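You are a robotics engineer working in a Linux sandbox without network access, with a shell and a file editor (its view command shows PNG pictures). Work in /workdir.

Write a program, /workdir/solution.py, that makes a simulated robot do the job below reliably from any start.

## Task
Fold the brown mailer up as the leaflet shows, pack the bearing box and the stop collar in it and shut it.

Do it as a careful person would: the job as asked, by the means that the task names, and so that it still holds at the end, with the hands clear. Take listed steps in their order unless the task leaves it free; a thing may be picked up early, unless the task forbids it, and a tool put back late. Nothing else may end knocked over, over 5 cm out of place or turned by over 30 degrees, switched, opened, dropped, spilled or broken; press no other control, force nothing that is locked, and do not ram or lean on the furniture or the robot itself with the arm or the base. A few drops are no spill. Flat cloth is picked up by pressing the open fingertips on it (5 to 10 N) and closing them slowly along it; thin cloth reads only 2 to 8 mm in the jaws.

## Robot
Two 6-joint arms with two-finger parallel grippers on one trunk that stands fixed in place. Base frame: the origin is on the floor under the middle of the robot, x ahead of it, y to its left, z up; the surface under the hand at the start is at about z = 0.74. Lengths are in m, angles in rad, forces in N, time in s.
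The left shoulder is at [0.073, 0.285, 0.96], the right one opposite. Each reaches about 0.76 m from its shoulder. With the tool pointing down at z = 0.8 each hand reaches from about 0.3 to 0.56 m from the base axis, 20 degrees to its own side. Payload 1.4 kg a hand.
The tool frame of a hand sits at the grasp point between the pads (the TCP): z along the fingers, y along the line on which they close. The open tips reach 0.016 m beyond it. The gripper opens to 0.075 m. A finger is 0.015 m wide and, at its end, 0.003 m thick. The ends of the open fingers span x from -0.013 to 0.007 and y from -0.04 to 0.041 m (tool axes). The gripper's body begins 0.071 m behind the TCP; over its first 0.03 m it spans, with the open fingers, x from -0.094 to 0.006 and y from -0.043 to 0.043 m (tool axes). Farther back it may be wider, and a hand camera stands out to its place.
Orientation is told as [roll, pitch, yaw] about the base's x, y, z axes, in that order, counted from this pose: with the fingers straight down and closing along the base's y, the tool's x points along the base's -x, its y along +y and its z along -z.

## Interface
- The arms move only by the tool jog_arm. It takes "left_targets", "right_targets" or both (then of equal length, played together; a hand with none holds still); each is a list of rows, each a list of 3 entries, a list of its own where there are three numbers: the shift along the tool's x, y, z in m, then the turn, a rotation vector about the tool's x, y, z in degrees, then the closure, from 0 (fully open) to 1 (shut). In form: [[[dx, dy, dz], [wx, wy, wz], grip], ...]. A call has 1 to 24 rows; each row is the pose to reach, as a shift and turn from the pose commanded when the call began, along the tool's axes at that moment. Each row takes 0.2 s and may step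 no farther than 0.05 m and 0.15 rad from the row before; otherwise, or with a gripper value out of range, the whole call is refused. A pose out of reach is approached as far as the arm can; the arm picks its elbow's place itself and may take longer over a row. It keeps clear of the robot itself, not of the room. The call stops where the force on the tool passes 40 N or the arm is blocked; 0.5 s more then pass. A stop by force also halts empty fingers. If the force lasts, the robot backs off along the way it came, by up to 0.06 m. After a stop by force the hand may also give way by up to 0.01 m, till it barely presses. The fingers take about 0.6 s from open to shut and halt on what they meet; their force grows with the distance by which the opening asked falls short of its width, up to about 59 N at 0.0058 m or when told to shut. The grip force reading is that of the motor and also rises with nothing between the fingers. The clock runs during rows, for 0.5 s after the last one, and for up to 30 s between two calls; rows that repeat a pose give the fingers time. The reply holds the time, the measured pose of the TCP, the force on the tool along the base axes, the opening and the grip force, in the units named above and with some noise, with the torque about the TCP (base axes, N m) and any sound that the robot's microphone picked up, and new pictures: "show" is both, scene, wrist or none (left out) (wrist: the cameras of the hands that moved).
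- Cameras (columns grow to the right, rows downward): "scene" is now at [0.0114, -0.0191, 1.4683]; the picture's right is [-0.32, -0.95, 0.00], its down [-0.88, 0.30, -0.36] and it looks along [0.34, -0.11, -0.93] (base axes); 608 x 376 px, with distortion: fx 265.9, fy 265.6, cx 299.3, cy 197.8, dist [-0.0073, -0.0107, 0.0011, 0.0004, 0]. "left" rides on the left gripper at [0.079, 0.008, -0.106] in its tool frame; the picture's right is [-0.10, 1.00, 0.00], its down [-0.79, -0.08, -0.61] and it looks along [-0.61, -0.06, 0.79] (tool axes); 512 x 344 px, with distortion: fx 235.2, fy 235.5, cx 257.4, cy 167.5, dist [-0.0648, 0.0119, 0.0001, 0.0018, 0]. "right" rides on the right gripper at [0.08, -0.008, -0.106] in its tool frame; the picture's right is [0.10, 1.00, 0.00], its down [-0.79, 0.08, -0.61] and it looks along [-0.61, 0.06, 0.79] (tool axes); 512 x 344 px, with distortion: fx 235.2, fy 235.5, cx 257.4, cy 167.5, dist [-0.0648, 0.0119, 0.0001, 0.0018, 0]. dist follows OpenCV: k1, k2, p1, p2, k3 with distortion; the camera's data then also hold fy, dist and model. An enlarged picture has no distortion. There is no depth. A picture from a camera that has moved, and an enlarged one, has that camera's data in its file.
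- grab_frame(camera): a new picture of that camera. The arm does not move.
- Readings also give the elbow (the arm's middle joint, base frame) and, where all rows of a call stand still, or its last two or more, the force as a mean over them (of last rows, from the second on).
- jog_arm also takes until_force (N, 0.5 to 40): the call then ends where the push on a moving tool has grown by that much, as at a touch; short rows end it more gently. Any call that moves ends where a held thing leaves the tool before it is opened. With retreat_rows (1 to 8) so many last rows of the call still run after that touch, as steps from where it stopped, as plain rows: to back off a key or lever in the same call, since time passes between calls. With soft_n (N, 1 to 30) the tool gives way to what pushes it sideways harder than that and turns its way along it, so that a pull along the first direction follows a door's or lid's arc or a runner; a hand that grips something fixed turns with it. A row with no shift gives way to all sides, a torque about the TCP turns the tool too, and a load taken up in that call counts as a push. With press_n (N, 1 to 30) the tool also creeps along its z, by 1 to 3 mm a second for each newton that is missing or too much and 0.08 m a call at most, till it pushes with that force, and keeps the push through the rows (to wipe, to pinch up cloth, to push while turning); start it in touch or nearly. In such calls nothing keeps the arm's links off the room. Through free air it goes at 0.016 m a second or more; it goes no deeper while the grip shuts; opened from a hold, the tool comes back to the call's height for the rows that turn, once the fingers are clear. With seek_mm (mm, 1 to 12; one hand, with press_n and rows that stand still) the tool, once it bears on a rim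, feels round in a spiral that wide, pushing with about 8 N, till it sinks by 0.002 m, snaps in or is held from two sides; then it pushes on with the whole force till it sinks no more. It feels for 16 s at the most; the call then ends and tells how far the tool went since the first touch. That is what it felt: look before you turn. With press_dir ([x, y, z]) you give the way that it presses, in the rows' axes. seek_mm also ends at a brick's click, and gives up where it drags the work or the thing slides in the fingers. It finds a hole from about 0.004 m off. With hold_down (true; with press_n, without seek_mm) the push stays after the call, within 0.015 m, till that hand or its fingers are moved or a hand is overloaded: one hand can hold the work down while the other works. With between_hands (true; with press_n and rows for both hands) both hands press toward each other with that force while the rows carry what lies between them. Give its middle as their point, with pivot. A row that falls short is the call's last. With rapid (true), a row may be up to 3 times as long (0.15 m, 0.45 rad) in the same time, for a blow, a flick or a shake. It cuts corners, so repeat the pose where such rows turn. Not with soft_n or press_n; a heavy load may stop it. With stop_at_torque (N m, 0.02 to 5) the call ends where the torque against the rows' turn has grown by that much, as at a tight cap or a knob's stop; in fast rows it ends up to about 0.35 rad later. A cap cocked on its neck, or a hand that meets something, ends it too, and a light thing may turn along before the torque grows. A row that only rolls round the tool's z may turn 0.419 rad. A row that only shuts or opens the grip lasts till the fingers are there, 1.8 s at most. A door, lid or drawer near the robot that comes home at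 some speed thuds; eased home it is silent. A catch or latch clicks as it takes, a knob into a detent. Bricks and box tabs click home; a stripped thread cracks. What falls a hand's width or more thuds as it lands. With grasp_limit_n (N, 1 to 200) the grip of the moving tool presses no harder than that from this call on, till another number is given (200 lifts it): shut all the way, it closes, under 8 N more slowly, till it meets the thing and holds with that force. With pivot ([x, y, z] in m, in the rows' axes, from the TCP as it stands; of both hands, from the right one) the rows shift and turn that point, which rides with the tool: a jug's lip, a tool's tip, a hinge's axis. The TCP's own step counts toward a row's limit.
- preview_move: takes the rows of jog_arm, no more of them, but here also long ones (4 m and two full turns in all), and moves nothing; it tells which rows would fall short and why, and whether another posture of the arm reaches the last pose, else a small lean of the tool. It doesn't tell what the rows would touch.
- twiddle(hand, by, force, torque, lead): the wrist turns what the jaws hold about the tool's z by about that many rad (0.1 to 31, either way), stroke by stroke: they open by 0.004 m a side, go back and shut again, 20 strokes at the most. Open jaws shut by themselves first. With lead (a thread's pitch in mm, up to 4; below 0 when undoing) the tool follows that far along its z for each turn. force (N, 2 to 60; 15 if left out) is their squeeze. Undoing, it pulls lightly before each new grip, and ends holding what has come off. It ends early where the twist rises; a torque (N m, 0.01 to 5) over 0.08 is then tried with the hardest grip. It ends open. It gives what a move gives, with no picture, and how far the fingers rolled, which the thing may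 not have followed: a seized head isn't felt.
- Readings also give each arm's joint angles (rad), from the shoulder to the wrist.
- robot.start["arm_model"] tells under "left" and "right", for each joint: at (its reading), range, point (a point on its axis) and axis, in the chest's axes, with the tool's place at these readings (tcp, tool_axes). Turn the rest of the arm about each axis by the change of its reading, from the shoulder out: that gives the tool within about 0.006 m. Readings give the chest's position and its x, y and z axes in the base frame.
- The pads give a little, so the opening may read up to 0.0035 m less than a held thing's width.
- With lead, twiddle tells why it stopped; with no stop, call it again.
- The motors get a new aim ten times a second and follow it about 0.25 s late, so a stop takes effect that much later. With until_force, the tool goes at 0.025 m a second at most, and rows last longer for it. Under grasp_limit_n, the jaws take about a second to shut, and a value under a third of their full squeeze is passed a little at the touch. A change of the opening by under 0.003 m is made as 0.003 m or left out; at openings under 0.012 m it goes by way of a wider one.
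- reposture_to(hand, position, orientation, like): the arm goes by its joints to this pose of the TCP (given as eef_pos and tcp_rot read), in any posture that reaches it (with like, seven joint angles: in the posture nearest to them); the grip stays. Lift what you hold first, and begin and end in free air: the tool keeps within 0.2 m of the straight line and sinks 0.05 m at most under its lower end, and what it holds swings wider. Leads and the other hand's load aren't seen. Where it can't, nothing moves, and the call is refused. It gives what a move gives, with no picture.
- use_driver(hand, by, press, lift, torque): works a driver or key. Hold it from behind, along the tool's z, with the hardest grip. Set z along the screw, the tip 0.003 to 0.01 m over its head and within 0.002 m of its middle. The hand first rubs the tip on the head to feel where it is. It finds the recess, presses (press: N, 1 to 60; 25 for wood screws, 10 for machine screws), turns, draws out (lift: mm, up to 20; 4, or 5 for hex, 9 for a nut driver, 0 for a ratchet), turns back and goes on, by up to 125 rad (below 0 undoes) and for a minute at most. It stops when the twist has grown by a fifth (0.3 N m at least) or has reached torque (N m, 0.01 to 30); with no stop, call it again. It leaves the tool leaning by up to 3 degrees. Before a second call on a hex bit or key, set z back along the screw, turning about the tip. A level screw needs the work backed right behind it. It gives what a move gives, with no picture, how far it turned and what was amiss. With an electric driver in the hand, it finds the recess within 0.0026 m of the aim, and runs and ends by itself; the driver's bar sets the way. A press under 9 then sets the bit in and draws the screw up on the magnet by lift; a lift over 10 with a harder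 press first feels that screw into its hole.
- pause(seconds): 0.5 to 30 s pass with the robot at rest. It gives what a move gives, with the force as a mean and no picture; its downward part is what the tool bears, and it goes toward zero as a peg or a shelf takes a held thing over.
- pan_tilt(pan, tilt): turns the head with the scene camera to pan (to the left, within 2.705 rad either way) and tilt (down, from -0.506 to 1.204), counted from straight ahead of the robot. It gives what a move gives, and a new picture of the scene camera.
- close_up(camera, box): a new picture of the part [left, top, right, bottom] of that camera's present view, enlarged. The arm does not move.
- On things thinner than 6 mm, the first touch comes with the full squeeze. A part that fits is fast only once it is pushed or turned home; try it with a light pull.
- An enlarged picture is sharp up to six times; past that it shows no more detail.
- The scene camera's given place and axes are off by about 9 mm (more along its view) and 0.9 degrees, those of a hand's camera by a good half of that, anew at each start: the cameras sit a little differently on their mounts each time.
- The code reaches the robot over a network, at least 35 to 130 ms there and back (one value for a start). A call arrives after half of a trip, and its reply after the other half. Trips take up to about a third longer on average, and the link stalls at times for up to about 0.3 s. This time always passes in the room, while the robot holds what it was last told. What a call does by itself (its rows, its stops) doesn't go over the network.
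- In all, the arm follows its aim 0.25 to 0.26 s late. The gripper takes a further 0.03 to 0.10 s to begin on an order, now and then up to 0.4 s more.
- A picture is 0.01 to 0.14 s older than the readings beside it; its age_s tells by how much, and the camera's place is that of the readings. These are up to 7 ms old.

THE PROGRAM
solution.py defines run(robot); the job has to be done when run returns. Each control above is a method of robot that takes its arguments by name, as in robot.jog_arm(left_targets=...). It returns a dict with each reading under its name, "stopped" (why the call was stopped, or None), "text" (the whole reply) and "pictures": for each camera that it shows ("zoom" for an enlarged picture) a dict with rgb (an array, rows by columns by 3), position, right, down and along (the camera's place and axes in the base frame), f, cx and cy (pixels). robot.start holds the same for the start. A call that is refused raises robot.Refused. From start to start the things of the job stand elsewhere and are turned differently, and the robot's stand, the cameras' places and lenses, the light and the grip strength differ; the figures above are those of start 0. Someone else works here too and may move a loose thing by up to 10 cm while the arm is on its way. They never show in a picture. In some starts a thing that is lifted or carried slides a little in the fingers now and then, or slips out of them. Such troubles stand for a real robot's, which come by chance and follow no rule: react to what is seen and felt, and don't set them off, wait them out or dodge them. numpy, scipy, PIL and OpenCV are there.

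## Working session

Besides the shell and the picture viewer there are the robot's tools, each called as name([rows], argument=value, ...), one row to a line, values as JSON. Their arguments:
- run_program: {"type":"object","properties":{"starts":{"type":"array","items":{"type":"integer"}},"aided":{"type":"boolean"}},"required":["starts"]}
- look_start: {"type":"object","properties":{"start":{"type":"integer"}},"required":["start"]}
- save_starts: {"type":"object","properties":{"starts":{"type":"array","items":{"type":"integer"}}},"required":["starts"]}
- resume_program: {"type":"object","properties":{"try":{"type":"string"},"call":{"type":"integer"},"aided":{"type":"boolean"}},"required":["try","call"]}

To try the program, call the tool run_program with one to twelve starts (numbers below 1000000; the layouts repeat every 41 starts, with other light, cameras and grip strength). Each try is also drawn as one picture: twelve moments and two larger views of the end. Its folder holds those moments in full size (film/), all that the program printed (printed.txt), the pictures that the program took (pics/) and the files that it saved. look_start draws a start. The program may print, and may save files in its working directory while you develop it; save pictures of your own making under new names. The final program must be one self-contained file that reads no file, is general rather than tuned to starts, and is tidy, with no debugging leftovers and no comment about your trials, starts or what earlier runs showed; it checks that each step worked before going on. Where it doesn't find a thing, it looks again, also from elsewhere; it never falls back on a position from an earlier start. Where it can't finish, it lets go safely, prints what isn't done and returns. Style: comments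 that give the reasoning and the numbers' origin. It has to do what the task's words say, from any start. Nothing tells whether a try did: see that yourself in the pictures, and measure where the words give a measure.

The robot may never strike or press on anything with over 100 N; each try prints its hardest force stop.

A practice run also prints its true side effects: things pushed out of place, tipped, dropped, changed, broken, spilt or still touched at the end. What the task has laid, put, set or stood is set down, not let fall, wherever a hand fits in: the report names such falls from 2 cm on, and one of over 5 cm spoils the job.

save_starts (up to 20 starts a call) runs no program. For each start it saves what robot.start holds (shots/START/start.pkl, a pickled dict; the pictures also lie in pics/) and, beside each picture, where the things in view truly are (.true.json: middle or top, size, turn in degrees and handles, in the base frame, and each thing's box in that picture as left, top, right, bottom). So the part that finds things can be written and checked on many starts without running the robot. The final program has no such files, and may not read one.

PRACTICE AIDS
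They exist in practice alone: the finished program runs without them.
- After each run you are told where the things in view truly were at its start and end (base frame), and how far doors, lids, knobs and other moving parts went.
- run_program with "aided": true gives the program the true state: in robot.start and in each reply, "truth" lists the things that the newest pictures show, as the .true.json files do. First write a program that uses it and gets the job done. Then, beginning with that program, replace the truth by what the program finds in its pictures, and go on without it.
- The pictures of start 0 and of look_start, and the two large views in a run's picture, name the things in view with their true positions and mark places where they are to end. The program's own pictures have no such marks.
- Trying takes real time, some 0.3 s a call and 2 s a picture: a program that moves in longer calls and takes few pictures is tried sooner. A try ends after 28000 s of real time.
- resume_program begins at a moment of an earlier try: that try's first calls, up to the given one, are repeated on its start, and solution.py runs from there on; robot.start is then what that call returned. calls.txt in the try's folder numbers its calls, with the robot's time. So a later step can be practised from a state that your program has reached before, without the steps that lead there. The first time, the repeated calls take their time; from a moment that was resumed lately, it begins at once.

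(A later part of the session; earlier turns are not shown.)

run_program(starts=[0,1,3,4,5,6,7,8,9,14], aided=true)

```text
start 0: the program ran to its end; ended at 54 s after 28 calls; force stops 0; side effects: none; picture: runs/081_start0/film.png
truly, at the start (base frame, m): brown mailer middle [0.36, -0.095, 0.741], turned -21.0 degrees; bearing box middle [0.224, 0.201, 0.749], turned -160.0 degrees; brown mailer inside top [0.361, -0.091, 0.743], turned -21.0 degrees; stop collar middle [0.279, -0.403, 0.748], turned -154.0 degrees; brown mailer left back ear middle [0.283, 0.027, 0.741], turned to 0.0 degrees (shut 90.0, open 0.0); brown mailer front wall middle [0.329, -0.177, 0.741], turned to 0.0 degrees (shut 90.0, open 0.0); brown mailer left outer wall middle [0.243, -0.051, 0.741], turned to -0.0 degrees (shut 90.0, open 0.0); brown mailer left wall top middle [0.21, -0.039, 0.741], turned to -0.0 degrees (shut 90.0, open 0.0); brown mailer left lid wing middle [0.323, 0.106, 0.741], turned to 0.0 degrees (shut 90.0, open 0.0); brown mailer left inner wall middle [0.178, -0.027, 0.741], turned to 0.0 degrees (shut 90.0, open 0.0); brown mailer back wall middle [0.391, -0.012, 0.741], turned to -0.0 degrees (shut 90.0, open 0.0); brown mailer right front ear middle [0.437, -0.217, 0.741], turned to -0.0 degrees (shut 90.0, open 0.0); brown mailer left front ear middle [0.222, -0.136, 0.741], turned to -0.0 degrees (shut 90.0, open 0.0); brown mailer lid middle [0.421, 0.068, 0.741], turned to -0.0 degrees (shut 90.0, open 0.0); brown mailer right outer wall middle [0.477, -0.139, 0.741], turned to -0.0 degrees (shut 90.0, open 0.0); brown mailer right wall top middle [0.509, -0.151, 0.741], turned to 0.0 degrees (shut 90.0, open 0.0)
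truly, at the end (base frame, m): brown mailer middle [0.36, -0.095, 0.741], turned -21.0 degrees; bearing box middle [0.224, 0.201, 0.749], turned -160.0 degrees; brown mailer inside top [0.361, -0.091, 0.743], turned -21.0 degrees; stop collar middle [0.279, -0.403, 0.748], turned -154.0 degrees; brown mailer left lid wing middle [0.323, 0.106, 0.741], turned to 0.0 degrees (shut 90.0, open 0.0); brown mailer tuck flap middle [0.45, 0.146, 0.741], turned to -0.0 degrees (shut 90.0, open 0.0); brown mailer lid middle [0.421, 0.068, 0.741], turned to -0.0 degrees (shut 90.0, open 0.0); brown mailer left back ear middle [0.283, 0.027, 0.741], turned to 0.0 degrees (shut 90.0, open 0.0); brown mailer right front ear middle [0.437, -0.217, 0.741], turned to -0.0 degrees (shut 90.0, open 0.0); brown mailer front wall middle [0.329, -0.177, 0.741], turned to 0.0 degrees (shut 90.0, open 0.0); brown mailer back wall middle [0.391, -0.012, 0.741], turned to -0.0 degrees (shut 90.0, open 0.0); brown mailer right lid wing middle [0.52, 0.032, 0.741], turned to 0.0 degrees (shut 90.0, open 0.0); brown mailer left outer wall middle [0.243, -0.051, 0.741], turned to -0.0 degrees (shut 90.0, open 0.0); brown mailer left wall top middle [0.21, -0.039, 0.741], turned to -0.0 degrees (shut 90.0, open 0.0); brown mailer left inner wall middle [0.178, -0.027, 0.741], turned to 0.0 degrees (shut 90.0, open 0.0); brown mailer left front ear middle [0.222, -0.136, 0.741], turned to -0.0 degrees (shut 90.0, open 0.0)
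truly, parts that move: brown mailer left back ear turns from 90 (shut) to 0 (open) degrees: 0 at the start, 0 to 0 on the way, 0 at the end; brown mailer front wall turns from 90 (shut) to 0 (open) degrees: 0 at the start, 0 to 0 on the way, 0 at the end; brown mailer left outer wall turns from 90 (shut) to 0 (open) degrees: -0 at the start, -0 to -0 on the way, -0 at the end; brown mailer left wall top turns from 90 (shut) to 0 (open) degrees: -0 at the start, -0 to -0 on the way, -0 at the end; brown mailer left lid wing turns from 90 (shut) to 0 (open) degrees: 0 at the start, 0 to 0 on the way, 0 at the end; brown mailer left inner wall turns from 90 (shut) to 0 (open) degrees: 0 at the start, 0 to 0 on the way, 0 at the end; brown mailer back wall turns from 90 (shut) to 0 (open) degrees: -0 at the start, -0 to -0 on the way, -0 at the end; brown mailer right front ear turns from 90 (shut) to 0 (open) degrees: -0 at the start, -0 to -0 on the way, -0 at the end

start 1: the program ran to its end; ended at 53 s after 28 calls; force stops 0; side effects: none; picture: runs/081_start1/film.png
truly, at the start (base frame, m): brown mailer middle [0.28, -0.018, 0.741], turned -105.0 degrees; bearing box middle [0.327, 0.3, 0.749], turned 162.0 degrees; brown mailer inside top [0.284, -0.019, 0.743], turned -105.0 degrees; stop collar middle [0.461, -0.359, 0.748], turned 2.0 degrees; brown mailer left wall top middle [0.322, 0.137, 0.741], turned to 0.0 degrees (shut 90.0, open 0.0); brown mailer left outer wall middle [0.313, 0.103, 0.741], turned to -0.0 degrees (shut 90.0, open 0.0); brown mailer left inner wall middle [0.331, 0.17, 0.741], turned to 0.0 degrees (shut 90.0, open 0.0); brown mailer left front ear middle [0.227, 0.116, 0.741], turned to -0.0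 degrees (shut 90.0, open 0.0); brown mailer left back ear middle [0.394, 0.07, 0.741], turned to 0.0 degrees (shut 90.0, open 0.0); brown mailer front wall middle [0.195, 0.005, 0.741], turned to 0.0 degrees (shut 90.0, open 0.0); brown mailer back wall middle [0.365, -0.041, 0.741], turned to -0.0 degrees (shut 90.0, open 0.0); brown mailer left lid wing middle [0.476, 0.038, 0.741], turned to 0.0 degrees (shut 90.0, open 0.0); brown mailer lid middle [0.448, -0.064, 0.741], turned to -0.0 degrees (shut 90.0, open 0.0); brown mailer right outer wall middle [0.247, -0.138, 0.741], turned to -0.0 degrees (shut 90.0, open 0.0); brown mailer right front ear middle [0.166, -0.106, 0.741], turned to -0.0 degrees (shut 90.0, open 0.0); brown mailer right back ear middle [0.333, -0.151, 0.741], turned to 0.0 degrees (shut 90.0, open 0.0)
truly, at the end (base frame, m): brown mailer middle [0.28, -0.018, 0.741], turned -105.0 degrees; bearing box middle [0.327, 0.3, 0.749], turned 162.0 degrees; brown mailer inside top [0.284, -0.019, 0.743], turned -105.0 degrees; stop collar middle [0.461, -0.359, 0.748], turned 2.0 degrees; brown mailer left inner wall middle [0.331, 0.17, 0.741], turned to 0.0 degrees (shut 90.0, open 0.0); brown mailer left wall top middle [0.322, 0.137, 0.741], turned to 0.0 degrees (shut 90.0, open 0.0); brown mailer right inner wall middle [0.229, -0.205, 0.741], turned to 0.0 degrees (shut 90.0, open 0.0); brown mailer right back ear middle [0.333, -0.151, 0.741], turned to 0.0 degrees (shut 90.0, open 0.0); brown mailer right lid wing middle [0.421, -0.165, 0.741], turned to 0.0 degrees (shut 90.0, open 0.0); brown mailer right wall top middle [0.238, -0.172, 0.741], turned to 0.0 degrees (shut 90.0, open 0.0); brown mailer left outer wall middle [0.313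, 0.103, 0.741], turned to -0.0 degrees (shut 90.0, open 0.0); brown mailer right outer wall middle [0.247, -0.138, 0.741], turned to -0.0 degrees (shut 90.0, open 0.0); brown mailer left front ear middle [0.227, 0.116, 0.741], turned to -0.0 degrees (shut 90.0, open 0.0); brown mailer left back ear middle [0.394, 0.07, 0.741], turned to 0.0 degrees (shut 90.0, open 0.0); brown mailer lid middle [0.448, -0.064, 0.741], turned to -0.0 degrees (shut 90.0, open 0.0); brown mailer back wall middle [0.365, -0.041, 0.741], turned to -0.0 degrees (shut 90.0, open 0.0)
truly, parts that move: brown mailer left wall top turns from 90 (shut) to 0 (open) degrees: 0 at the start, 0 to 0 on the way, 0 at the end; brown mailer left outer wall turns from 90 (shut) to 0 (open) degrees: -0 at the start, -0 to -0 on the way, -0 at the end; brown mailer left inner wall turns from 90 (shut) to 0 (open) degrees: 0 at the start, 0 to 0 on the way, 0 at the end; brown mailer left front ear turns from 90 (shut) to 0 (open) degrees: -0 at the start, -0 to -0 on the way, -0 at the end; brown mailer left back ear turns from 90 (shut) to 0 (open) degrees: 0 at the start, 0 to 0 on the way, 0 at the end; brown mailer front wall turns from 90 (shut) to 0 (open) degrees: 0 at the start, 0 to 0 on the way, 0 at the end; brown mailer back wall turns from 90 (shut) to 0 (open) degrees: -0 at the start, -0 to -0 on the way, -0 at the end; brown mailer left lid wing turns from 90 (shut) to 0 (open) degrees: 0 at the start, 0 to 0 on the way, 0 at the end

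start 3: the program ran to its end; ended at 53 s after 28 calls; force stops 0; side effects: none; picture: runs/081_start3/film.png
truly, at the start (base frame, m): brown mailer middle [0.406, 0.012, 0.741], turned -102.0 degrees; bearing box middle [0.53, 0.283, 0.749], turned -60.0 degrees; brown mailer inside top [0.41, 0.011, 0.743], turned -102.0 degrees; stop collar middle [0.351, -0.25, 0.748], turned -42.0 degrees; brown mailer right front ear middle [0.298, -0.082, 0.741], turned to -0.0 degrees (shut 90.0, open 0.0); brown mailer left front ear middle [0.345, 0.143, 0.741], turned to -0.0 degrees (shut 90.0, open 0.0); brown mailer right wall top middle [0.373, -0.144, 0.741], turned to 0.0 degrees (shut 90.0, open 0.0); brown mailer right outer wall middle [0.38, -0.11, 0.741], turned to -0.0 degrees (shut 90.0, open 0.0); brown mailer front wall middle [0.32, 0.03, 0.741], turned to 0.0 degrees (shut 90.0, open 0.0); brown mailer right inner wall middle [0.366, -0.178, 0.741], turned to 0.0 degrees (shut 90.0, open 0.0); brown mailer left outer wall middle [0.432, 0.135, 0.741], turned to -0.0 degrees (shut 90.0, open 0.0); brown mailer left wall top middle [0.439, 0.169, 0.741], turned to 0.0 degrees (shut 90.0, open 0.0); brown mailer right back ear middle [0.467, -0.118, 0.741], turned to 0.0 degrees (shut 90.0, open 0.0); brown mailer left inner wall middle [0.446, 0.202, 0.741], turned to 0.0 degrees (shut 90.0, open 0.0); brown mailer left back ear middle [0.515, 0.107, 0.741], turned to 0.0 degrees (shut 90.0, open 0.0); brown mailer back wall middle [0.492, -0.006, 0.741], turned to -0.0 degrees (shut 90.0, open 0.0)
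truly, at the end (base frame, m): brown mailer middle [0.406, 0.012, 0.741], turned -102.0 degrees; bearing box middle [0.53, 0.283, 0.749], turned -60.0 degrees; brown mailer inside top [0.41, 0.011, 0.743], turned -102.0 degrees; stop collar middle [0.351, -0.25, 0.748], turned -42.0 degrees; brown mailer right inner wall middle [0.366, -0.178, 0.741], turned to 0.0 degrees (shut 90.0, open 0.0); brown mailer left inner wall middle [0.446, 0.202, 0.741], turned to 0.0 degrees (shut 90.0, open 0.0); brown mailer right wall top middle [0.373, -0.144, 0.741], turned to 0.0 degrees (shut 90.0, open 0.0); brown mailer left front ear middle [0.345, 0.143, 0.741], turned to -0.0 degrees (shut 90.0, open 0.0); brown mailer left wall top middle [0.439, 0.169, 0.741], turned to 0.0 degrees (shut 90.0, open 0.0); brown mailer right outer wall middle [0.38, -0.11, 0.741], turned to -0.0 degrees (shut 90.0, open 0.0); brown mailer left outer wall middle [0.432, 0.135, 0.741], turned to -0.0 degrees (shut 90.0, open 0.0); brown mailer right front ear middle [0.298, -0.082, 0.741], turned to -0.0 degrees (shut 90.0, open 0.0); brown mailer right back ear middle [0.467, -0.118, 0.741], turned to 0.0 degrees (shut 90.0, open 0.0); brown mailer left back ear middle [0.515, 0.107, 0.741], turned to 0.0 degrees (shut 90.0, open 0.0); brown mailer right lid wing middle [0.555, -0.127, 0.741], turned to 0.0 degrees (shut 90.0, open 0.0); brown mailer front wall middle [0.32, 0.03, 0.741], turned to 0.0 degrees (shut 90.0, open 0.0)
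truly, parts that move: brown mailer right front ear turns from 90 (shut) to 0 (open) degrees: -0 at the start, -0 to -0 on the way, -0 at the end; brown mailer left front ear turns from 90 (shut) to 0 (open) degrees: -0 at the start, -0 to -0 on the way, -0 at the end; brown mailer right wall top turns from 90 (shut) to 0 (open) degrees: 0 at the start, 0 to 0 on the way, 0 at the end; brown mailer right outer wall turns from 90 (shut) to 0 (open) degrees: -0 at the start, -0 to -0 on the way, -0 at the end; brown mailer front wall turns from 90 (shut) to 0 (open) degrees: 0 at the start, 0 to 0 on the way, 0 at the end; brown mailer right inner wall turns from 90 (shut) to 0 (open) degrees: 0 at the start, 0 to 0 on the way, 0 at the end; brown mailer left outer wall turns from 90 (shut) to 0 (open) degrees: -0 at the start, -0 to -0 on the way, -0 at the end; brown mailer left wall top turns from 90 (shut) to 0 (open) degrees: 0 at the start, 0 to 0 on the way, 0 at the end

start 4: the program ran to its end; ended at 57 s after 28 calls; force stops 0; side effects: none; picture: runs/081_start4/film.png
truly, at the start (base frame, m): brown mailer middle [0.382, -0.137, 0.741], turned 38.0 degrees; bearing box middle [0.399, 0.26, 0.749], turned 148.0 degrees; brown mailer inside top [0.38, -0.134, 0.743], turned 38.0 degrees; stop collar middle [0.259, -0.421, 0.748], turned -137.0 degrees; brown mailer lid middle [0.276, 0.001, 0.741], turned to -0.0 degrees (shut 90.0, open 0.0); brown mailer tuck flap middle [0.225, 0.067, 0.741], turned to -0.0 degrees (shut 90.0, open 0.0); brown mailer right lid wing middle [0.359, 0.066, 0.741], turned to 0.0 degrees (shut 90.0, open 0.0); brown mailer back wall middle [0.328, -0.067, 0.741], turned to -0.0 degrees (shut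 90.0, open 0.0); brown mailer left lid wing middle [0.192, -0.063, 0.741], turned to 0.0 degrees (shut 90.0, open 0.0); brown mailer left outer wall middle [0.284, -0.213, 0.741], turned to -0.0 degrees (shut 90.0, open 0.0); brown mailer left front ear middle [0.344, -0.276, 0.741], turned to -0.0 degrees (shut 90.0, open 0.0); brown mailer left wall top middle [0.256, -0.234, 0.741], turned to 0.0 degrees (shut 90.0, open 0.0); brown mailer right back ear middle [0.42, 0.002, 0.741], turned to 0.0 degrees (shut 90.0, open 0.0); brown mailer left inner wall middle [0.229, -0.255, 0.741], turned to 0.0 degrees (shut 90.0, open 0.0); brown mailer front wall middle [0.436, -0.206, 0.741], turned to 0.0 degrees (shut 90.0, open 0.0); brown mailer left back ear middle [0.238, -0.138, 0.741], turned to 0.0 degrees (shut 90.0, open 0.0)
truly, at the end (base frame, m): brown mailer middle [0.382, -0.137, 0.741], turned 38.0 degrees; bearing box middle [0.399, 0.26, 0.749], turned 148.0 degrees; brown mailer inside top [0.38, -0.134, 0.743], turned 38.0 degrees; stop collar middle [0.259, -0.421, 0.748], turned -137.0 degrees; brown mailer right lid wing middle [0.359, 0.066, 0.741], turned to 0.0 degrees (shut 90.0, open 0.0); brown mailer left front ear middle [0.344, -0.276, 0.741], turned to -0.0 degrees (shut 90.0, open 0.0); brown mailer tuck flap middle [0.225, 0.067, 0.741], turned to -0.0 degrees (shut 90.0, open 0.0); brown mailer left inner wall middle [0.229, -0.255, 0.741], turned to 0.0 degrees (shut 90.0, open 0.0); brown mailer left wall top middle [0.256, -0.234, 0.741], turned to 0.0 degrees (shut 90.0, open 0.0); brown mailer lid middle [0.276, 0.001, 0.741], turned to -0.0 degrees (shut 90.0, open 0.0); brown mailer right back ear middle [0.42, 0.002, 0.741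], turned to 0.0 degrees (shut 90.0, open 0.0); brown mailer left outer wall middle [0.284, -0.213, 0.741], turned to -0.0 degrees (shut 90.0, open 0.0); brown mailer front wall middle [0.436, -0.206, 0.741], turned to 0.0 degrees (shut 90.0, open 0.0); brown mailer back wall middle [0.328, -0.067, 0.741], turned to -0.0 degrees (shut 90.0, open 0.0); brown mailer right wall top middle [0.509, -0.039, 0.741], turned to 0.0 degrees (shut 90.0, open 0.0); brown mailer right inner wall middle [0.536, -0.018, 0.741], turned to 0.0 degrees (shut 90.0, open 0.0)
truly, parts that move: brown mailer lid turns from 90 (shut) to 0 (open) degrees: -0 at the start, -0 to -0 on the way, -0 at the end; brown mailer tuck flap turns from 90 (shut) to 0 (open) degrees: -0 at the start, -0 to -0 on the way, -0 at the end; brown mailer right lid wing turns from 90 (shut) to 0 (open) degrees: 0 at the start, 0 to 0 on the way, 0 at the end; brown mailer back wall turns from 90 (shut) to 0 (open) degrees: -0 at the start, -0 to -0 on the way, -0 at the end; brown mailer left lid wing turns from 90 (shut) to 0 (open) degrees: 0 at the start, 0 to 0 on the way, 0 at the end; brown mailer left outer wall turns from 90 (shut) to 0 (open) degrees: -0 at the start, -0 to -0 on the way, -0 at the end; brown mailer left front ear turns from 90 (shut) to 0 (open) degrees: -0 at the start, -0 to -0 on the way, -0 at the end; brown mailer left wall top turns from 90 (shut) to 0 (open) degrees: 0 at the start, 0 to 0 on the way, 0 at the end

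start 5: the program ran to its end; ended at 65 s after 34 calls; force stops 0; side effects: none; picture: runs/081_start5/film.png
truly, at the start (base frame, m): brown mailer middle [0.248, 0.018, 0.741], turned -114.0 degrees; bearing box middle [0.2, 0.354, 0.749], turned -53.0 degrees; brown mailer inside top [0.252, 0.016, 0.743], turned -114.0 degrees; stop collar middle [0.353, -0.4, 0.748], turned 164.0 degrees; brown mailer left outer wall middle [0.3, 0.132, 0.741], turned to -0.0 degrees (shut 90.0, open 0.0); brown mailer left wall top middle [0.314, 0.164, 0.741], turned to 0.0 degrees (shut 90.0, open 0.0); brown mailer left back ear middle [0.374, 0.087, 0.741], turned to 0.0 degrees (shut 90.0, open 0.0); brown mailer left inner wall middle [0.328, 0.195, 0.741], turned to 0.0 degrees (shut 90.0, open 0.0); brown mailer left front ear middle [0.217, 0.159, 0.741], turned to -0.0 degrees (shut 90.0, open 0.0); brown mailer back wall middle [0.328, -0.019, 0.741], turned to -0.0 degrees (shut 90.0, open 0.0); brown mailer left lid wing middle [0.451, 0.041, 0.741], turned to 0.0 degrees (shut 90.0, open 0.0); brown mailer front wall middle [0.168, 0.054, 0.741], turned to 0.0 degrees (shut 90.0, open 0.0); brown mailer lid middle [0.407, -0.054, 0.741], turned to -0.0 degrees (shut 90.0, open 0.0); brown mailer right back ear middle [0.279, -0.123, 0.741], turned to 0.0 degrees (shut 90.0, open 0.0); brown mailer right outer wall middle [0.196, -0.096, 0.741], turned to -0.0 degrees (shut 90.0, open 0.0); brown mailer tuck flap middle [0.482, -0.089, 0.741], turned to -0.0 degrees (shut 90.0, open 0.0)
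truly, at the end (base frame, m): brown mailer middle [0.248, 0.018, 0.741], turned -114.0 degrees; bearing box middle [0.2, 0.354, 0.749], turned -53.0 degrees; brown mailer inside top [0.252, 0.016, 0.743], turned -114.0 degrees; stop collar middle [0.353, -0.4, 0.748], turned 164.0 degrees; brown mailer left inner wall middle [0.328, 0.195, 0.741], turned to 0.0 degrees (shut 90.0, open 0.0); brown mailer right lid wing middle [0.363, -0.15, 0.741], turned to 0.0 degrees (shut 90.0, open 0.0); brown mailer left wall top middle [0.314, 0.164, 0.741], turned to 0.0 degrees (shut 90.0, open 0.0); brown mailer right back ear middle [0.279, -0.123, 0.741], turned to 0.0 degrees (shut 90.0, open 0.0); brown mailer left outer wall middle [0.3, 0.132, 0.741], turned to -0.0 degrees (shut 90.0, open 0.0); brown mailer left back ear middle [0.374, 0.087, 0.741], turned to 0.0 degrees (shut 90.0, open 0.0); brown mailer right outer wall middle [0.196, -0.096, 0.741], turned to -0.0 degrees (shut 90.0, open 0.0); brown mailer lid middle [0.407, -0.054, 0.741], turned to -0.0 degrees (shut 90.0, open 0.0); brown mailer tuck flap middle [0.482, -0.089, 0.741], turned to -0.0 degrees (shut 90.0, open 0.0); brown mailer back wall middle [0.328, -0.019, 0.741], turned to -0.0 degrees (shut 90.0, open 0.0); brown mailer left lid wing middle [0.451, 0.041, 0.741], turned to 0.0 degrees (shut 90.0, open 0.0); leaflet middle [0.673, -0.086, 0.873], turned -100.0 degrees
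truly, parts that move: brown mailer left outer wall turns from 90 (shut) to 0 (open) degrees: -0 at the start, -0 to -0 on the way, -0 at the end; brown mailer left wall top turns from 90 (shut) to 0 (open) degrees: 0 at the start, 0 to 0 on the way, 0 at the end; brown mailer left back ear turns from 90 (shut) to 0 (open) degrees: 0 at the start, 0 to 0 on the way, 0 at the end; brown mailer left inner wall turns from 90 (shut) to 0 (open) degrees: 0 at the start, 0 to 0 on the way, 0 at the end; brown mailer left front ear turns from 90 (shut) to 0 (open) degrees: -0 at the start, -0 to -0 on the way, -0 at the end; brown mailer back wall turns from 90 (shut) to 0 (open) degrees: -0 at the start, -0 to -0 on the way, -0 at the end; brown mailer left lid wing turns from 90 (shut) to 0 (open) degrees: 0 at the start, 0 to 0 on the way, 0 at the end; brown mailer front wall turns from 90 (shut) to 0 (open) degrees: 0 at the start, 0 to 0 on the way, 0 at the end

start 6: the program ran to its end; ended at 53 s after 28 calls; force stops 0; side effects: none; picture: runs/081_start6/film.png
truly, at the start (base frame, m): brown mailer middle [0.464, -0.056, 0.741], turned -77.0 degrees; bearing box middle [0.56, 0.208, 0.749], turned 81.0 degrees; brown mailer inside top [0.468, -0.055, 0.743], turned -77.0 degrees; stop collar middle [0.616, -0.388, 0.748], turned -83.0 degrees; brown mailer front wall middle [0.379, -0.077, 0.741], turned to 0.0 degrees (shut 90.0, open 0.0); brown mailer right front ear middle [0.406, -0.188, 0.741], turned to -0.0 degrees (shut 90.0, open 0.0); brown mailer right outer wall middle [0.493, -0.178, 0.741], turned to -0.0 degrees (shut 90.0, open 0.0); brown mailer left front ear middle [0.353, 0.036, 0.741], turned to -0.0 degrees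 (shut 90.0, open 0.0); brown mailer right wall top middle [0.501, -0.212, 0.741], turned to 0.0 degrees (shut 90.0, open 0.0); brown mailer right inner wall middle [0.509, -0.245, 0.741], turned to 0.0 degrees (shut 90.0, open 0.0); brown mailer left outer wall middle [0.435, 0.065, 0.741], turned to -0.0 degrees (shut 90.0, open 0.0); brown mailer left inner wall middle [0.419, 0.133, 0.741], turned to 0.0 degrees (shut 90.0, open 0.0); brown mailer right back ear middle [0.575, -0.148, 0.741], turned to 0.0 degrees (shut 90.0, open 0.0); brown mailer back wall middle [0.55, -0.036, 0.741], turned to -0.0 degrees (shut 90.0, open 0.0); brown mailer left wall top middle [0.427, 0.099, 0.741], turned to 0.0 degrees (shut 90.0, open 0.0); brown mailer left back ear middle [0.522, 0.076, 0.741], turned to 0.0 degrees (shut 90.0, open 0.0)
truly, at the end (base frame, m): brown mailer middle [0.464, -0.056, 0.741], turned -77.0 degrees; bearing box middle [0.56, 0.208, 0.749], turned 81.0 degrees; brown mailer inside top [0.468, -0.055, 0.743], turned -77.0 degrees; stop collar middle [0.616, -0.388, 0.748], turned -83.0 degrees; brown mailer left inner wall middle [0.419, 0.133, 0.741], turned to 0.0 degrees (shut 90.0, open 0.0); brown mailer left wall top middle [0.427, 0.099, 0.741], turned to 0.0 degrees (shut 90.0, open 0.0); brown mailer right front ear middle [0.406, -0.188, 0.741], turned to -0.0 degrees (shut 90.0, open 0.0); brown mailer left outer wall middle [0.435, 0.065, 0.741], turned to -0.0 degrees (shut 90.0, open 0.0); brown mailer right inner wall middle [0.509, -0.245, 0.741], turned to 0.0 degrees (shut 90.0, open 0.0); brown mailer left front ear middle [0.353, 0.036, 0.741], turned to -0.0 degrees (shut 90.0, open 0.0); brown mailer right wall top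 middle [0.501, -0.212, 0.741], turned to 0.0 degrees (shut 90.0, open 0.0); brown mailer right outer wall middle [0.493, -0.178, 0.741], turned to -0.0 degrees (shut 90.0, open 0.0); brown mailer left back ear middle [0.522, 0.076, 0.741], turned to 0.0 degrees (shut 90.0, open 0.0); brown mailer front wall middle [0.379, -0.077, 0.741], turned to 0.0 degrees (shut 90.0, open 0.0); brown mailer left lid wing middle [0.61, 0.087, 0.741], turned to 0.0 degrees (shut 90.0, open 0.0); brown mailer right back ear middle [0.575, -0.148, 0.741], turned to 0.0 degrees (shut 90.0, open 0.0)
truly, parts that move: brown mailer front wall turns from 90 (shut) to 0 (open) degrees: 0 at the start, 0 to 0 on the way, 0 at the end; brown mailer right front ear turns from 90 (shut) to 0 (open) degrees: -0 at the start, -0 to -0 on the way, -0 at the end; brown mailer right outer wall turns from 90 (shut) to 0 (open) degrees: -0 at the start, -0 to -0 on the way, -0 at the end; brown mailer left front ear turns from 90 (shut) to 0 (open) degrees: -0 at the start, -0 to -0 on the way, -0 at the end; brown mailer right wall top turns from 90 (shut) to 0 (open) degrees: 0 at the start, 0 to 0 on the way, 0 at the end; brown mailer right inner wall turns from 90 (shut) to 0 (open) degrees: 0 at the start, 0 to 0 on the way, 0 at the end; brown mailer left outer wall turns from 90 (shut) to 0 (open) degrees: -0 at the start, -0 to -0 on the way, -0 at the end; brown mailer left inner wall turns from 90 (shut) to 0 (open) degrees: 0 at the start, 0 to 0 on the way, 0 at the end

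start 7: the program ran to its end; ended at 52 s after 28 calls; force stops 0; side effects: none; picture: runs/081_start7/film.png
truly, at the start (base frame, m): brown mailer middle [0.308, -0.181, 0.741], turned -106.0 degrees; bearing box middle [0.233, 0.237, 0.749], turned 11.0 degrees; brown mailer inside top [0.312, -0.182, 0.743], turned -106.0 degrees; stop collar middle [0.466, -0.489, 0.748], turned 48.0 degrees; brown mailer right inner wall middle [0.253, -0.367, 0.741], turned to 0.0 degrees (shut 90.0, open 0.0); brown mailer right wall top middle [0.263, -0.335, 0.741], turned to 0.0 degrees (shut 90.0, open 0.0); brown mailer right back ear middle [0.359, -0.316, 0.741], turned to 0.0 degrees (shut 90.0, open 0.0); brown mailer right outer wall middle [0.273, -0.301, 0.741], turned to -0.0 degrees (shut 90.0, open 0.0); brown mailer right lid wing middle [0.446, -0.331, 0.741], turned to 0.0 degrees (shut 90.0, open 0.0); brown mailer right front ear middle [0.193, -0.267, 0.741], turned to -0.0 degrees (shut 90.0, open 0.0); brown mailer back wall middle [0.393, -0.206, 0.741], turned to -0.0 degrees (shut 90.0, open 0.0); brown mailer lid middle [0.476, -0.23, 0.741], turned to -0.0 degrees (shut 90.0, open 0.0); brown mailer tuck flap middle [0.555, -0.254, 0.741], turned to -0.0 degrees (shut 90.0, open 0.0); brown mailer front wall middle [0.224, -0.156, 0.741], turned to 0.0 degrees (shut 90.0, open 0.0); brown mailer left inner wall middle [0.363, 0.005, 0.741], turned to 0.0 degrees (shut 90.0, open 0.0); brown mailer left lid wing middle [0.506, -0.13, 0.741], turned to 0.0 degrees (shut 90.0, open 0.0)
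truly, at the end (base frame, m): brown mailer middle [0.308, -0.181, 0.741], turned -106.0 degrees; brown mailer inside top [0.312, -0.182, 0.743], turned -106.0 degrees; stop collar middle [0.466, -0.489, 0.748], turned 48.0 degrees; brown mailer right inner wall middle [0.253, -0.367, 0.741], turned to 0.0 degrees (shut 90.0, open 0.0); brown mailer right back ear middle [0.359, -0.316, 0.741], turned to 0.0 degrees (shut 90.0, open 0.0); brown mailer right wall top middle [0.263, -0.335, 0.741], turned to 0.0 degrees (shut 90.0, open 0.0); brown mailer right outer wall middle [0.273, -0.301, 0.741], turned to -0.0 degrees (shut 90.0, open 0.0); brown mailer right lid wing middle [0.446, -0.331, 0.741], turned to 0.0 degrees (shut 90.0, open 0.0); brown mailer left inner wall middle [0.363, 0.005, 0.741], turned to 0.0 degrees (shut 90.0, open 0.0); brown mailer back wall middle [0.393, -0.206, 0.741], turned to -0.0 degrees (shut 90.0, open 0.0); brown mailer left wall top middle [0.353, -0.028, 0.741], turned to 0.0 degrees (shut 90.0, open 0.0); brown mailer lid middle [0.476, -0.23, 0.741], turned to -0.0 degrees (shut 90.0, open 0.0); brown mailer left front ear middle [0.258, -0.046, 0.741], turned to -0.0 degrees (shut 90.0, open 0.0); brown mailer left outer wall middle [0.343, -0.061, 0.741], turned to -0.0 degrees (shut 90.0, open 0.0); brown mailer tuck flap middle [0.555, -0.254, 0.741], turned to -0.0 degrees (shut 90.0, open 0.0); brown mailer front wall middle [0.224, -0.156, 0.741], turned to 0.0 degrees (shut 90.0, open 0.0)
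truly, parts that move: brown mailer right inner wall turns from 90 (shut) to 0 (open) degrees: 0 at the start, 0 to 0 on the way, 0 at the end; brown mailer right wall top turns from 90 (shut) to 0 (open) degrees: 0 at the start, 0 to 0 on the way, 0 at the end; brown mailer right back ear turns from 90 (shut) to 0 (open) degrees: 0 at the start, 0 to 0 on the way, 0 at the end; brown mailer right outer wall turns from 90 (shut) to 0 (open) degrees: -0 at the start, -0 to -0 on the way, -0 at the end; brown mailer right lid wing turns from 90 (shut) to 0 (open) degrees: 0 at the start, 0 to 0 on the way, 0 at the end; brown mailer right front ear turns from 90 (shut) to 0 (open) degrees: -0 at the start, -0 to -0 on the way, -0 at the end; brown mailer back wall turns from 90 (shut) to 0 (open) degrees: -0 at the start, -0 to -0 on the way, -0 at the end; brown mailer lid turns from 90 (shut) to 0 (open) degrees: -0 at the start, -0 to -0 on the way, -0 at the end

start 8: the program ran to its end; ended at 60 s after 30 calls; force stops 0; side effects: none; picture: runs/081_start8/film.png
truly, at the start (base frame, m): brown mailer middle [0.38, -0.196, 0.741], turned -69.0 degrees; bearing box middle [0.391, 0.217, 0.749], turned 128.0 degrees; brown mailer inside top [0.384, -0.194, 0.743], turned -69.0 degrees; stop collar middle [0.55, -0.389, 0.748], turned 141.0 degrees; brown mailer right front ear middle [0.34, -0.334, 0.741], turned to -0.0 degrees (shut 90.0, open 0.0); brown mailer right inner wall middle [0.449, -0.377, 0.741], turned to 0.0 degrees (shut 90.0, open 0.0); brown mailer right wall top middle [0.437, -0.345, 0.741], turned to 0.0 degrees (shut 90.0, open 0.0); brown mailer right outer wall middle [0.424, -0.313, 0.741], turned to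 -0.0 degrees (shut 90.0, open 0.0); brown mailer front wall middle [0.298, -0.227, 0.741], turned to 0.0 degrees (shut 90.0, open 0.0)
truly, at the end (base frame, m): brown mailer middle [0.38, -0.196, 0.741], turned -69.0 degrees; brown mailer inside top [0.384, -0.194, 0.743], turned -69.0 degrees; stop collar middle [0.55, -0.389, 0.748], turned 141.0 degrees; brown mailer right front ear middle [0.34, -0.334, 0.741], turned to -0.0 degrees (shut 90.0, open 0.0); brown mailer right inner wall middle [0.449, -0.377, 0.741], turned to 0.0 degrees (shut 90.0, open 0.0); brown mailer right wall top middle [0.437, -0.345, 0.741], turned to 0.0 degrees (shut 90.0, open 0.0); brown mailer right outer wall middle [0.424, -0.313, 0.741], turned to -0.0 degrees (shut 90.0, open 0.0); brown mailer front wall middle [0.298, -0.227, 0.741], turned to 0.0 degrees (shut 90.0, open 0.0); brown mailer left inner wall middle [0.312, -0.014, 0.741], turned to 0.0 degrees (shut 90.0, open 0.0); brown mailer right back ear middle [0.502, -0.273, 0.741], turned to 0.0 degrees (shut 90.0, open 0.0); brown mailer left wall top middle [0.324, -0.046, 0.741], turned to 0.0 degrees (shut 90.0, open 0.0); brown mailer left back ear middle [0.421, -0.058, 0.741], turned to 0.0 degrees (shut 90.0, open 0.0); brown mailer left outer wall middle [0.336, -0.079, 0.741], turned to -0.0 degrees (shut 90.0, open 0.0); brown mailer back wall middle [0.463, -0.165, 0.741], turned to -0.0 degrees (shut 90.0, open 0.0); brown mailer left lid wing middle [0.507, -0.036, 0.741], turned to 0.0 degrees (shut 90.0, open 0.0); brown mailer right lid wing middle [0.581, -0.233, 0.741], turned to 0.0 degrees (shut 90.0, open 0.0)
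truly, parts that move: brown mailer right front ear turns from 90 (shut) to 0 (open) degrees: -0 at the start, -0 to -0 on the way, -0 at the end; brown mailer right inner wall turns from 90 (shut) to 0 (open) degrees: 0 at the start, 0 to 0 on the way, 0 at the end; brown mailer right wall top turns from 90 (shut) to 0 (open) degrees: 0 at the start, 0 to 0 on the way, 0 at the end; brown mailer right outer wall turns from 90 (shut) to 0 (open) degrees: -0 at the start, -0 to -0 on the way, -0 at the end; brown mailer front wall turns from 90 (shut) to 0 (open) degrees: 0 at the start, 0 to 0 on the way, 0 at the end; brown mailer left outer wall turns from 90 (shut) to 0 (open) degrees: -0 at the start, -0 to -0 on the way, -0 at the end; brown mailer left back ear turns from 90 (shut) to 0 (open) degrees: 0 at the start, 0 to 0 on the way, 0 at the end; brown mailer left wall top turns from 90 (shut) to 0 (open) degrees: 0 at the start, 0 to 0 on the way, 0 at the end

start 9: the program ran to its end; ended at 54 s after 28 calls; force stops 0; side effects: none; picture: runs/081_start9/film.png
truly, at the start (base frame, m): brown mailer middle [0.342, 0.016, 0.741], turned -96.0 degrees; bearing box middle [0.442, 0.244, 0.749], turned -58.0 degrees; brown mailer inside top [0.346, 0.015, 0.743], turned -96.0 degrees; stop collar middle [0.455, -0.201, 0.748], turned -100.0 degrees; brown mailer right inner wall middle [0.323, -0.177, 0.741], turned to 0.0 degrees (shut 90.0, open 0.0); brown mailer right wall top middle [0.326, -0.143, 0.741], turned to 0.0 degrees (shut 90.0, open 0.0); brown mailer right outer wall middle [0.329, -0.109, 0.741], turned to -0.0 degrees (shut 90.0, open 0.0); brown mailer right back ear middle [0.417, -0.107, 0.741],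 turned to 0.0 degrees (shut 90.0, open 0.0); brown mailer right front ear middle [0.244, -0.09, 0.741], turned to -0.0 degrees (shut 90.0, open 0.0); brown mailer right lid wing middle [0.505, -0.106, 0.741], turned to 0.0 degrees (shut 90.0, open 0.0); brown mailer back wall middle [0.429, 0.007, 0.741], turned to -0.0 degrees (shut 90.0, open 0.0); brown mailer front wall middle [0.254, 0.024, 0.741], turned to 0.0 degrees (shut 90.0, open 0.0); brown mailer lid middle [0.515, -0.001, 0.741], turned to -0.0 degrees (shut 90.0, open 0.0); brown mailer tuck flap middle [0.598, -0.009, 0.741], turned to -0.0 degrees (shut 90.0, open 0.0); brown mailer left inner wall middle [0.36, 0.209, 0.741], turned to 0.0 degrees (shut 90.0, open 0.0); brown mailer left back ear middle [0.439, 0.122, 0.741], turned to 0.0 degrees (shut 90.0, open 0.0)
truly, at the end (base frame, m): brown mailer middle [0.342, 0.016, 0.741], turned -96.0 degrees; bearing box middle [0.442, 0.244, 0.749], turned -58.0 degrees; brown mailer inside top [0.346, 0.015, 0.743], turned -96.0 degrees; stop collar middle [0.455, -0.201, 0.748], turned -100.0 degrees; brown mailer right inner wall middle [0.323, -0.177, 0.741], turned to 0.0 degrees (shut 90.0, open 0.0); brown mailer left inner wall middle [0.36, 0.209, 0.741], turned to 0.0 degrees (shut 90.0, open 0.0); brown mailer right wall top middle [0.326, -0.143, 0.741], turned to 0.0 degrees (shut 90.0, open 0.0); brown mailer left wall top middle [0.357, 0.175, 0.741], turned to 0.0 degrees (shut 90.0, open 0.0); brown mailer right outer wall middle [0.329, -0.109, 0.741], turned to -0.0 degrees (shut 90.0, open 0.0); brown mailer left outer wall middle [0.354, 0.14, 0.741], turned to -0.0 degrees (shut 90.0, open 0.0); brown mailer right back ear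 middle [0.417, -0.107, 0.741], turned to 0.0 degrees (shut 90.0, open 0.0); brown mailer left front ear middle [0.266, 0.139, 0.741], turned to -0.0 degrees (shut 90.0, open 0.0); brown mailer right front ear middle [0.244, -0.09, 0.741], turned to -0.0 degrees (shut 90.0, open 0.0); brown mailer left back ear middle [0.439, 0.122, 0.741], turned to 0.0 degrees (shut 90.0, open 0.0); brown mailer right lid wing middle [0.505, -0.106, 0.741], turned to 0.0 degrees (shut 90.0, open 0.0); brown mailer left lid wing middle [0.526, 0.104, 0.741], turned to 0.0 degrees (shut 90.0, open 0.0)
truly, parts that move: brown mailer right inner wall turns from 90 (shut) to 0 (open) degrees: 0 at the start, 0 to 0 on the way, 0 at the end; brown mailer right wall top turns from 90 (shut) to 0 (open) degrees: 0 at the start, 0 to 0 on the way, 0 at the end; brown mailer right outer wall turns from 90 (shut) to 0 (open) degrees: -0 at the start, -0 to -0 on the way, -0 at the end; brown mailer right back ear turns from 90 (shut) to 0 (open) degrees: 0 at the start, 0 to 0 on the way, 0 at the end; brown mailer right front ear turns from 90 (shut) to 0 (open) degrees: -0 at the start, -0 to -0 on the way, -0 at the end; brown mailer right lid wing turns from 90 (shut) to 0 (open) degrees: 0 at the start, 0 to 0 on the way, 0 at the end; brown mailer back wall turns from 90 (shut) to 0 (open) degrees: -0 at the start, -0 to -0 on the way, -0 at the end; brown mailer front wall turns from 90 (shut) to 0 (open) degrees: 0 at the start, 0 to 0 on the way, 0 at the end

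start 14: the program ran to its end; ended at 52 s after 28 calls; force stops 0; side effects: none; picture: runs/081_start14/film.png
truly, at the start (base frame, m): brown mailer middle [0.541, -0.015, 0.741], turned 137.0 degrees; bearing box middle [0.402, 0.22, 0.749], turned -139.0 degrees; brown mailer inside top [0.539, -0.018, 0.743], turned 137.0 degrees; stop collar middle [0.383, -0.338, 0.748], turned 79.0 degrees; brown mailer tuck flap middle [0.366, -0.203, 0.741], turned to -0.0 degrees (shut 90.0, open 0.0); brown mailer right inner wall middle [0.399, 0.117, 0.741], turned to 0.0 degrees (shut 90.0, open 0.0); brown mailer right wall top middle [0.424, 0.094, 0.741], turned to 0.0 degrees (shut 90.0, open 0.0); brown mailer left lid wing middle [0.499, -0.215, 0.741], turned to 0.0 degrees (shut 90.0, open 0.0)
truly, at the end (base frame, m): brown mailer middle [0.541, -0.015, 0.741], turned 137.0 degrees; bearing box middle [0.402, 0.22, 0.749], turned -139.0 degrees; brown mailer inside top [0.539, -0.018, 0.743], turned 137.0 degrees; stop collar middle [0.383, -0.338, 0.748], turned 79.0 degrees; brown mailer tuck flap middle [0.366, -0.203, 0.741], turned to -0.0 degrees (shut 90.0, open 0.0); brown mailer right inner wall middle [0.399, 0.117, 0.741], turned to 0.0 degrees (shut 90.0, open 0.0); brown mailer left lid wing middle [0.499, -0.215, 0.741], turned to 0.0 degrees (shut 90.0, open 0.0); brown mailer lid middle [0.422, -0.143, 0.741], turned to -0.0 degrees (shut 90.0, open 0.0); brown mailer right wall top middle [0.424, 0.094, 0.741], turned to 0.0 degrees (shut 90.0, open 0.0); brown mailer right front ear middle [0.516, 0.127, 0.741], turned to -0.0 degrees (shut 90.0, open 0.0); brown mailer right outer wall middle [0.45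, 0.07, 0.741], turned to -0.0 degrees (shut 90.0, open 0.0); brown mailer right lid wing middle [0.345, -0.071, 0.741], turned to 0.0 degrees (shut 90.0, open 0.0); brown mailer back wall middle [0.481, -0.08, 0.741], turned to -0.0 degrees (shut 90.0, open 0.0); brown mailer left back ear middle [0.566, -0.157, 0.741], turned to 0.0 degrees (shut 90.0, open 0.0); brown mailer right back ear middle [0.398, 0.0, 0.741], turned to 0.0 degrees (shut 90.0, open 0.0); brown mailer front wall middle [0.601, 0.049, 0.741], turned to 0.0 degrees (shut 90.0, open 0.0)
truly, parts that move: brown mailer tuck flap turns from 90 (shut) to 0 (open) degrees: -0 at the start, -0 to -0 on the way, -0 at the end; brown mailer right inner wall turns from 90 (shut) to 0 (open) degrees: 0 at the start, 0 to 0 on the way, 0 at the end; brown mailer right wall top turns from 90 (shut) to 0 (open) degrees: 0 at the start, 0 to 0 on the way, 0 at the end; brown mailer left lid wing turns from 90 (shut) to 0 (open) degrees: 0 at the start, 0 to 0 on the way, 0 at the end; brown mailer right lid wing turns from 90 (shut) to 0 (open) degrees: 0 at the start, 0 to 0 on the way, 0 at the end; brown mailer right back ear turns from 90 (shut) to 0 (open) degrees: 0 at the start, 0 to 0 on the way, 0 at the end; brown mailer lid turns from 90 (shut) to 0 (open) degrees: -0 at the start, -0 to -0 on the way, -0 at the end; brown mailer back wall turns from 90 (shut) to 0 (open) degrees: -0 at the start, -0 to -0 on the way, -0 at the end
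```

```bash
cd /workdir && tail -n 14 runs/081_start0/log.txt | cut -c1-250; tail -n 4 runs/081_start4/log.txt | cut -c1-250
```

```text
  item bearing box [221.6 199.8  19. ] miss 0.6 20
  item stop collar [ 277.7 -402.1   11.2] miss 1.5 36
^^^^^^^^^^
  File "/workdir/src/l_run.py", line 162, in <genexpr>
    _, self.scripts, ground = max((self.plan(worker) for worker in ('right', 'left')), key=lambda plan: plan[0])
                                   ~~~~~~~~~^^^^^^^^
  File "/workdir/src/l_run.py", line 39, in plan
    scripts.append(Script(self, step, states[-1]))
                   ~~~~~~^^^^^^^^^^^^^^^^^^^^^^^^
  File "/workdir/src/j_move.py", line 57, in __init__
    poses = frame @ np.array([way.pose for way in ways])
            ~~~~~~^~~~~~~~~~~~~~~~~~~~~~~~~~~~~~~~~~~~~~
ValueError: matmul: Input operand 1 has a mismatch in its core dimension 0, with gufunc signature (n?,k),(k,m?)->(n?,m?) (size 0 is different from 4)

    poses = frame @ np.array([way.pose for way in ways])
            ~~~~~~^~~~~~~~~~~~~~~~~~~~~~~~~~~~~~~~~~~~~~
ValueError: matmul: Input operand 1 has a mismatch in its core dimension 0, with gufunc signature (n?,k),(k,m?)->(n?,m?) (size 0 is different from 4)
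```

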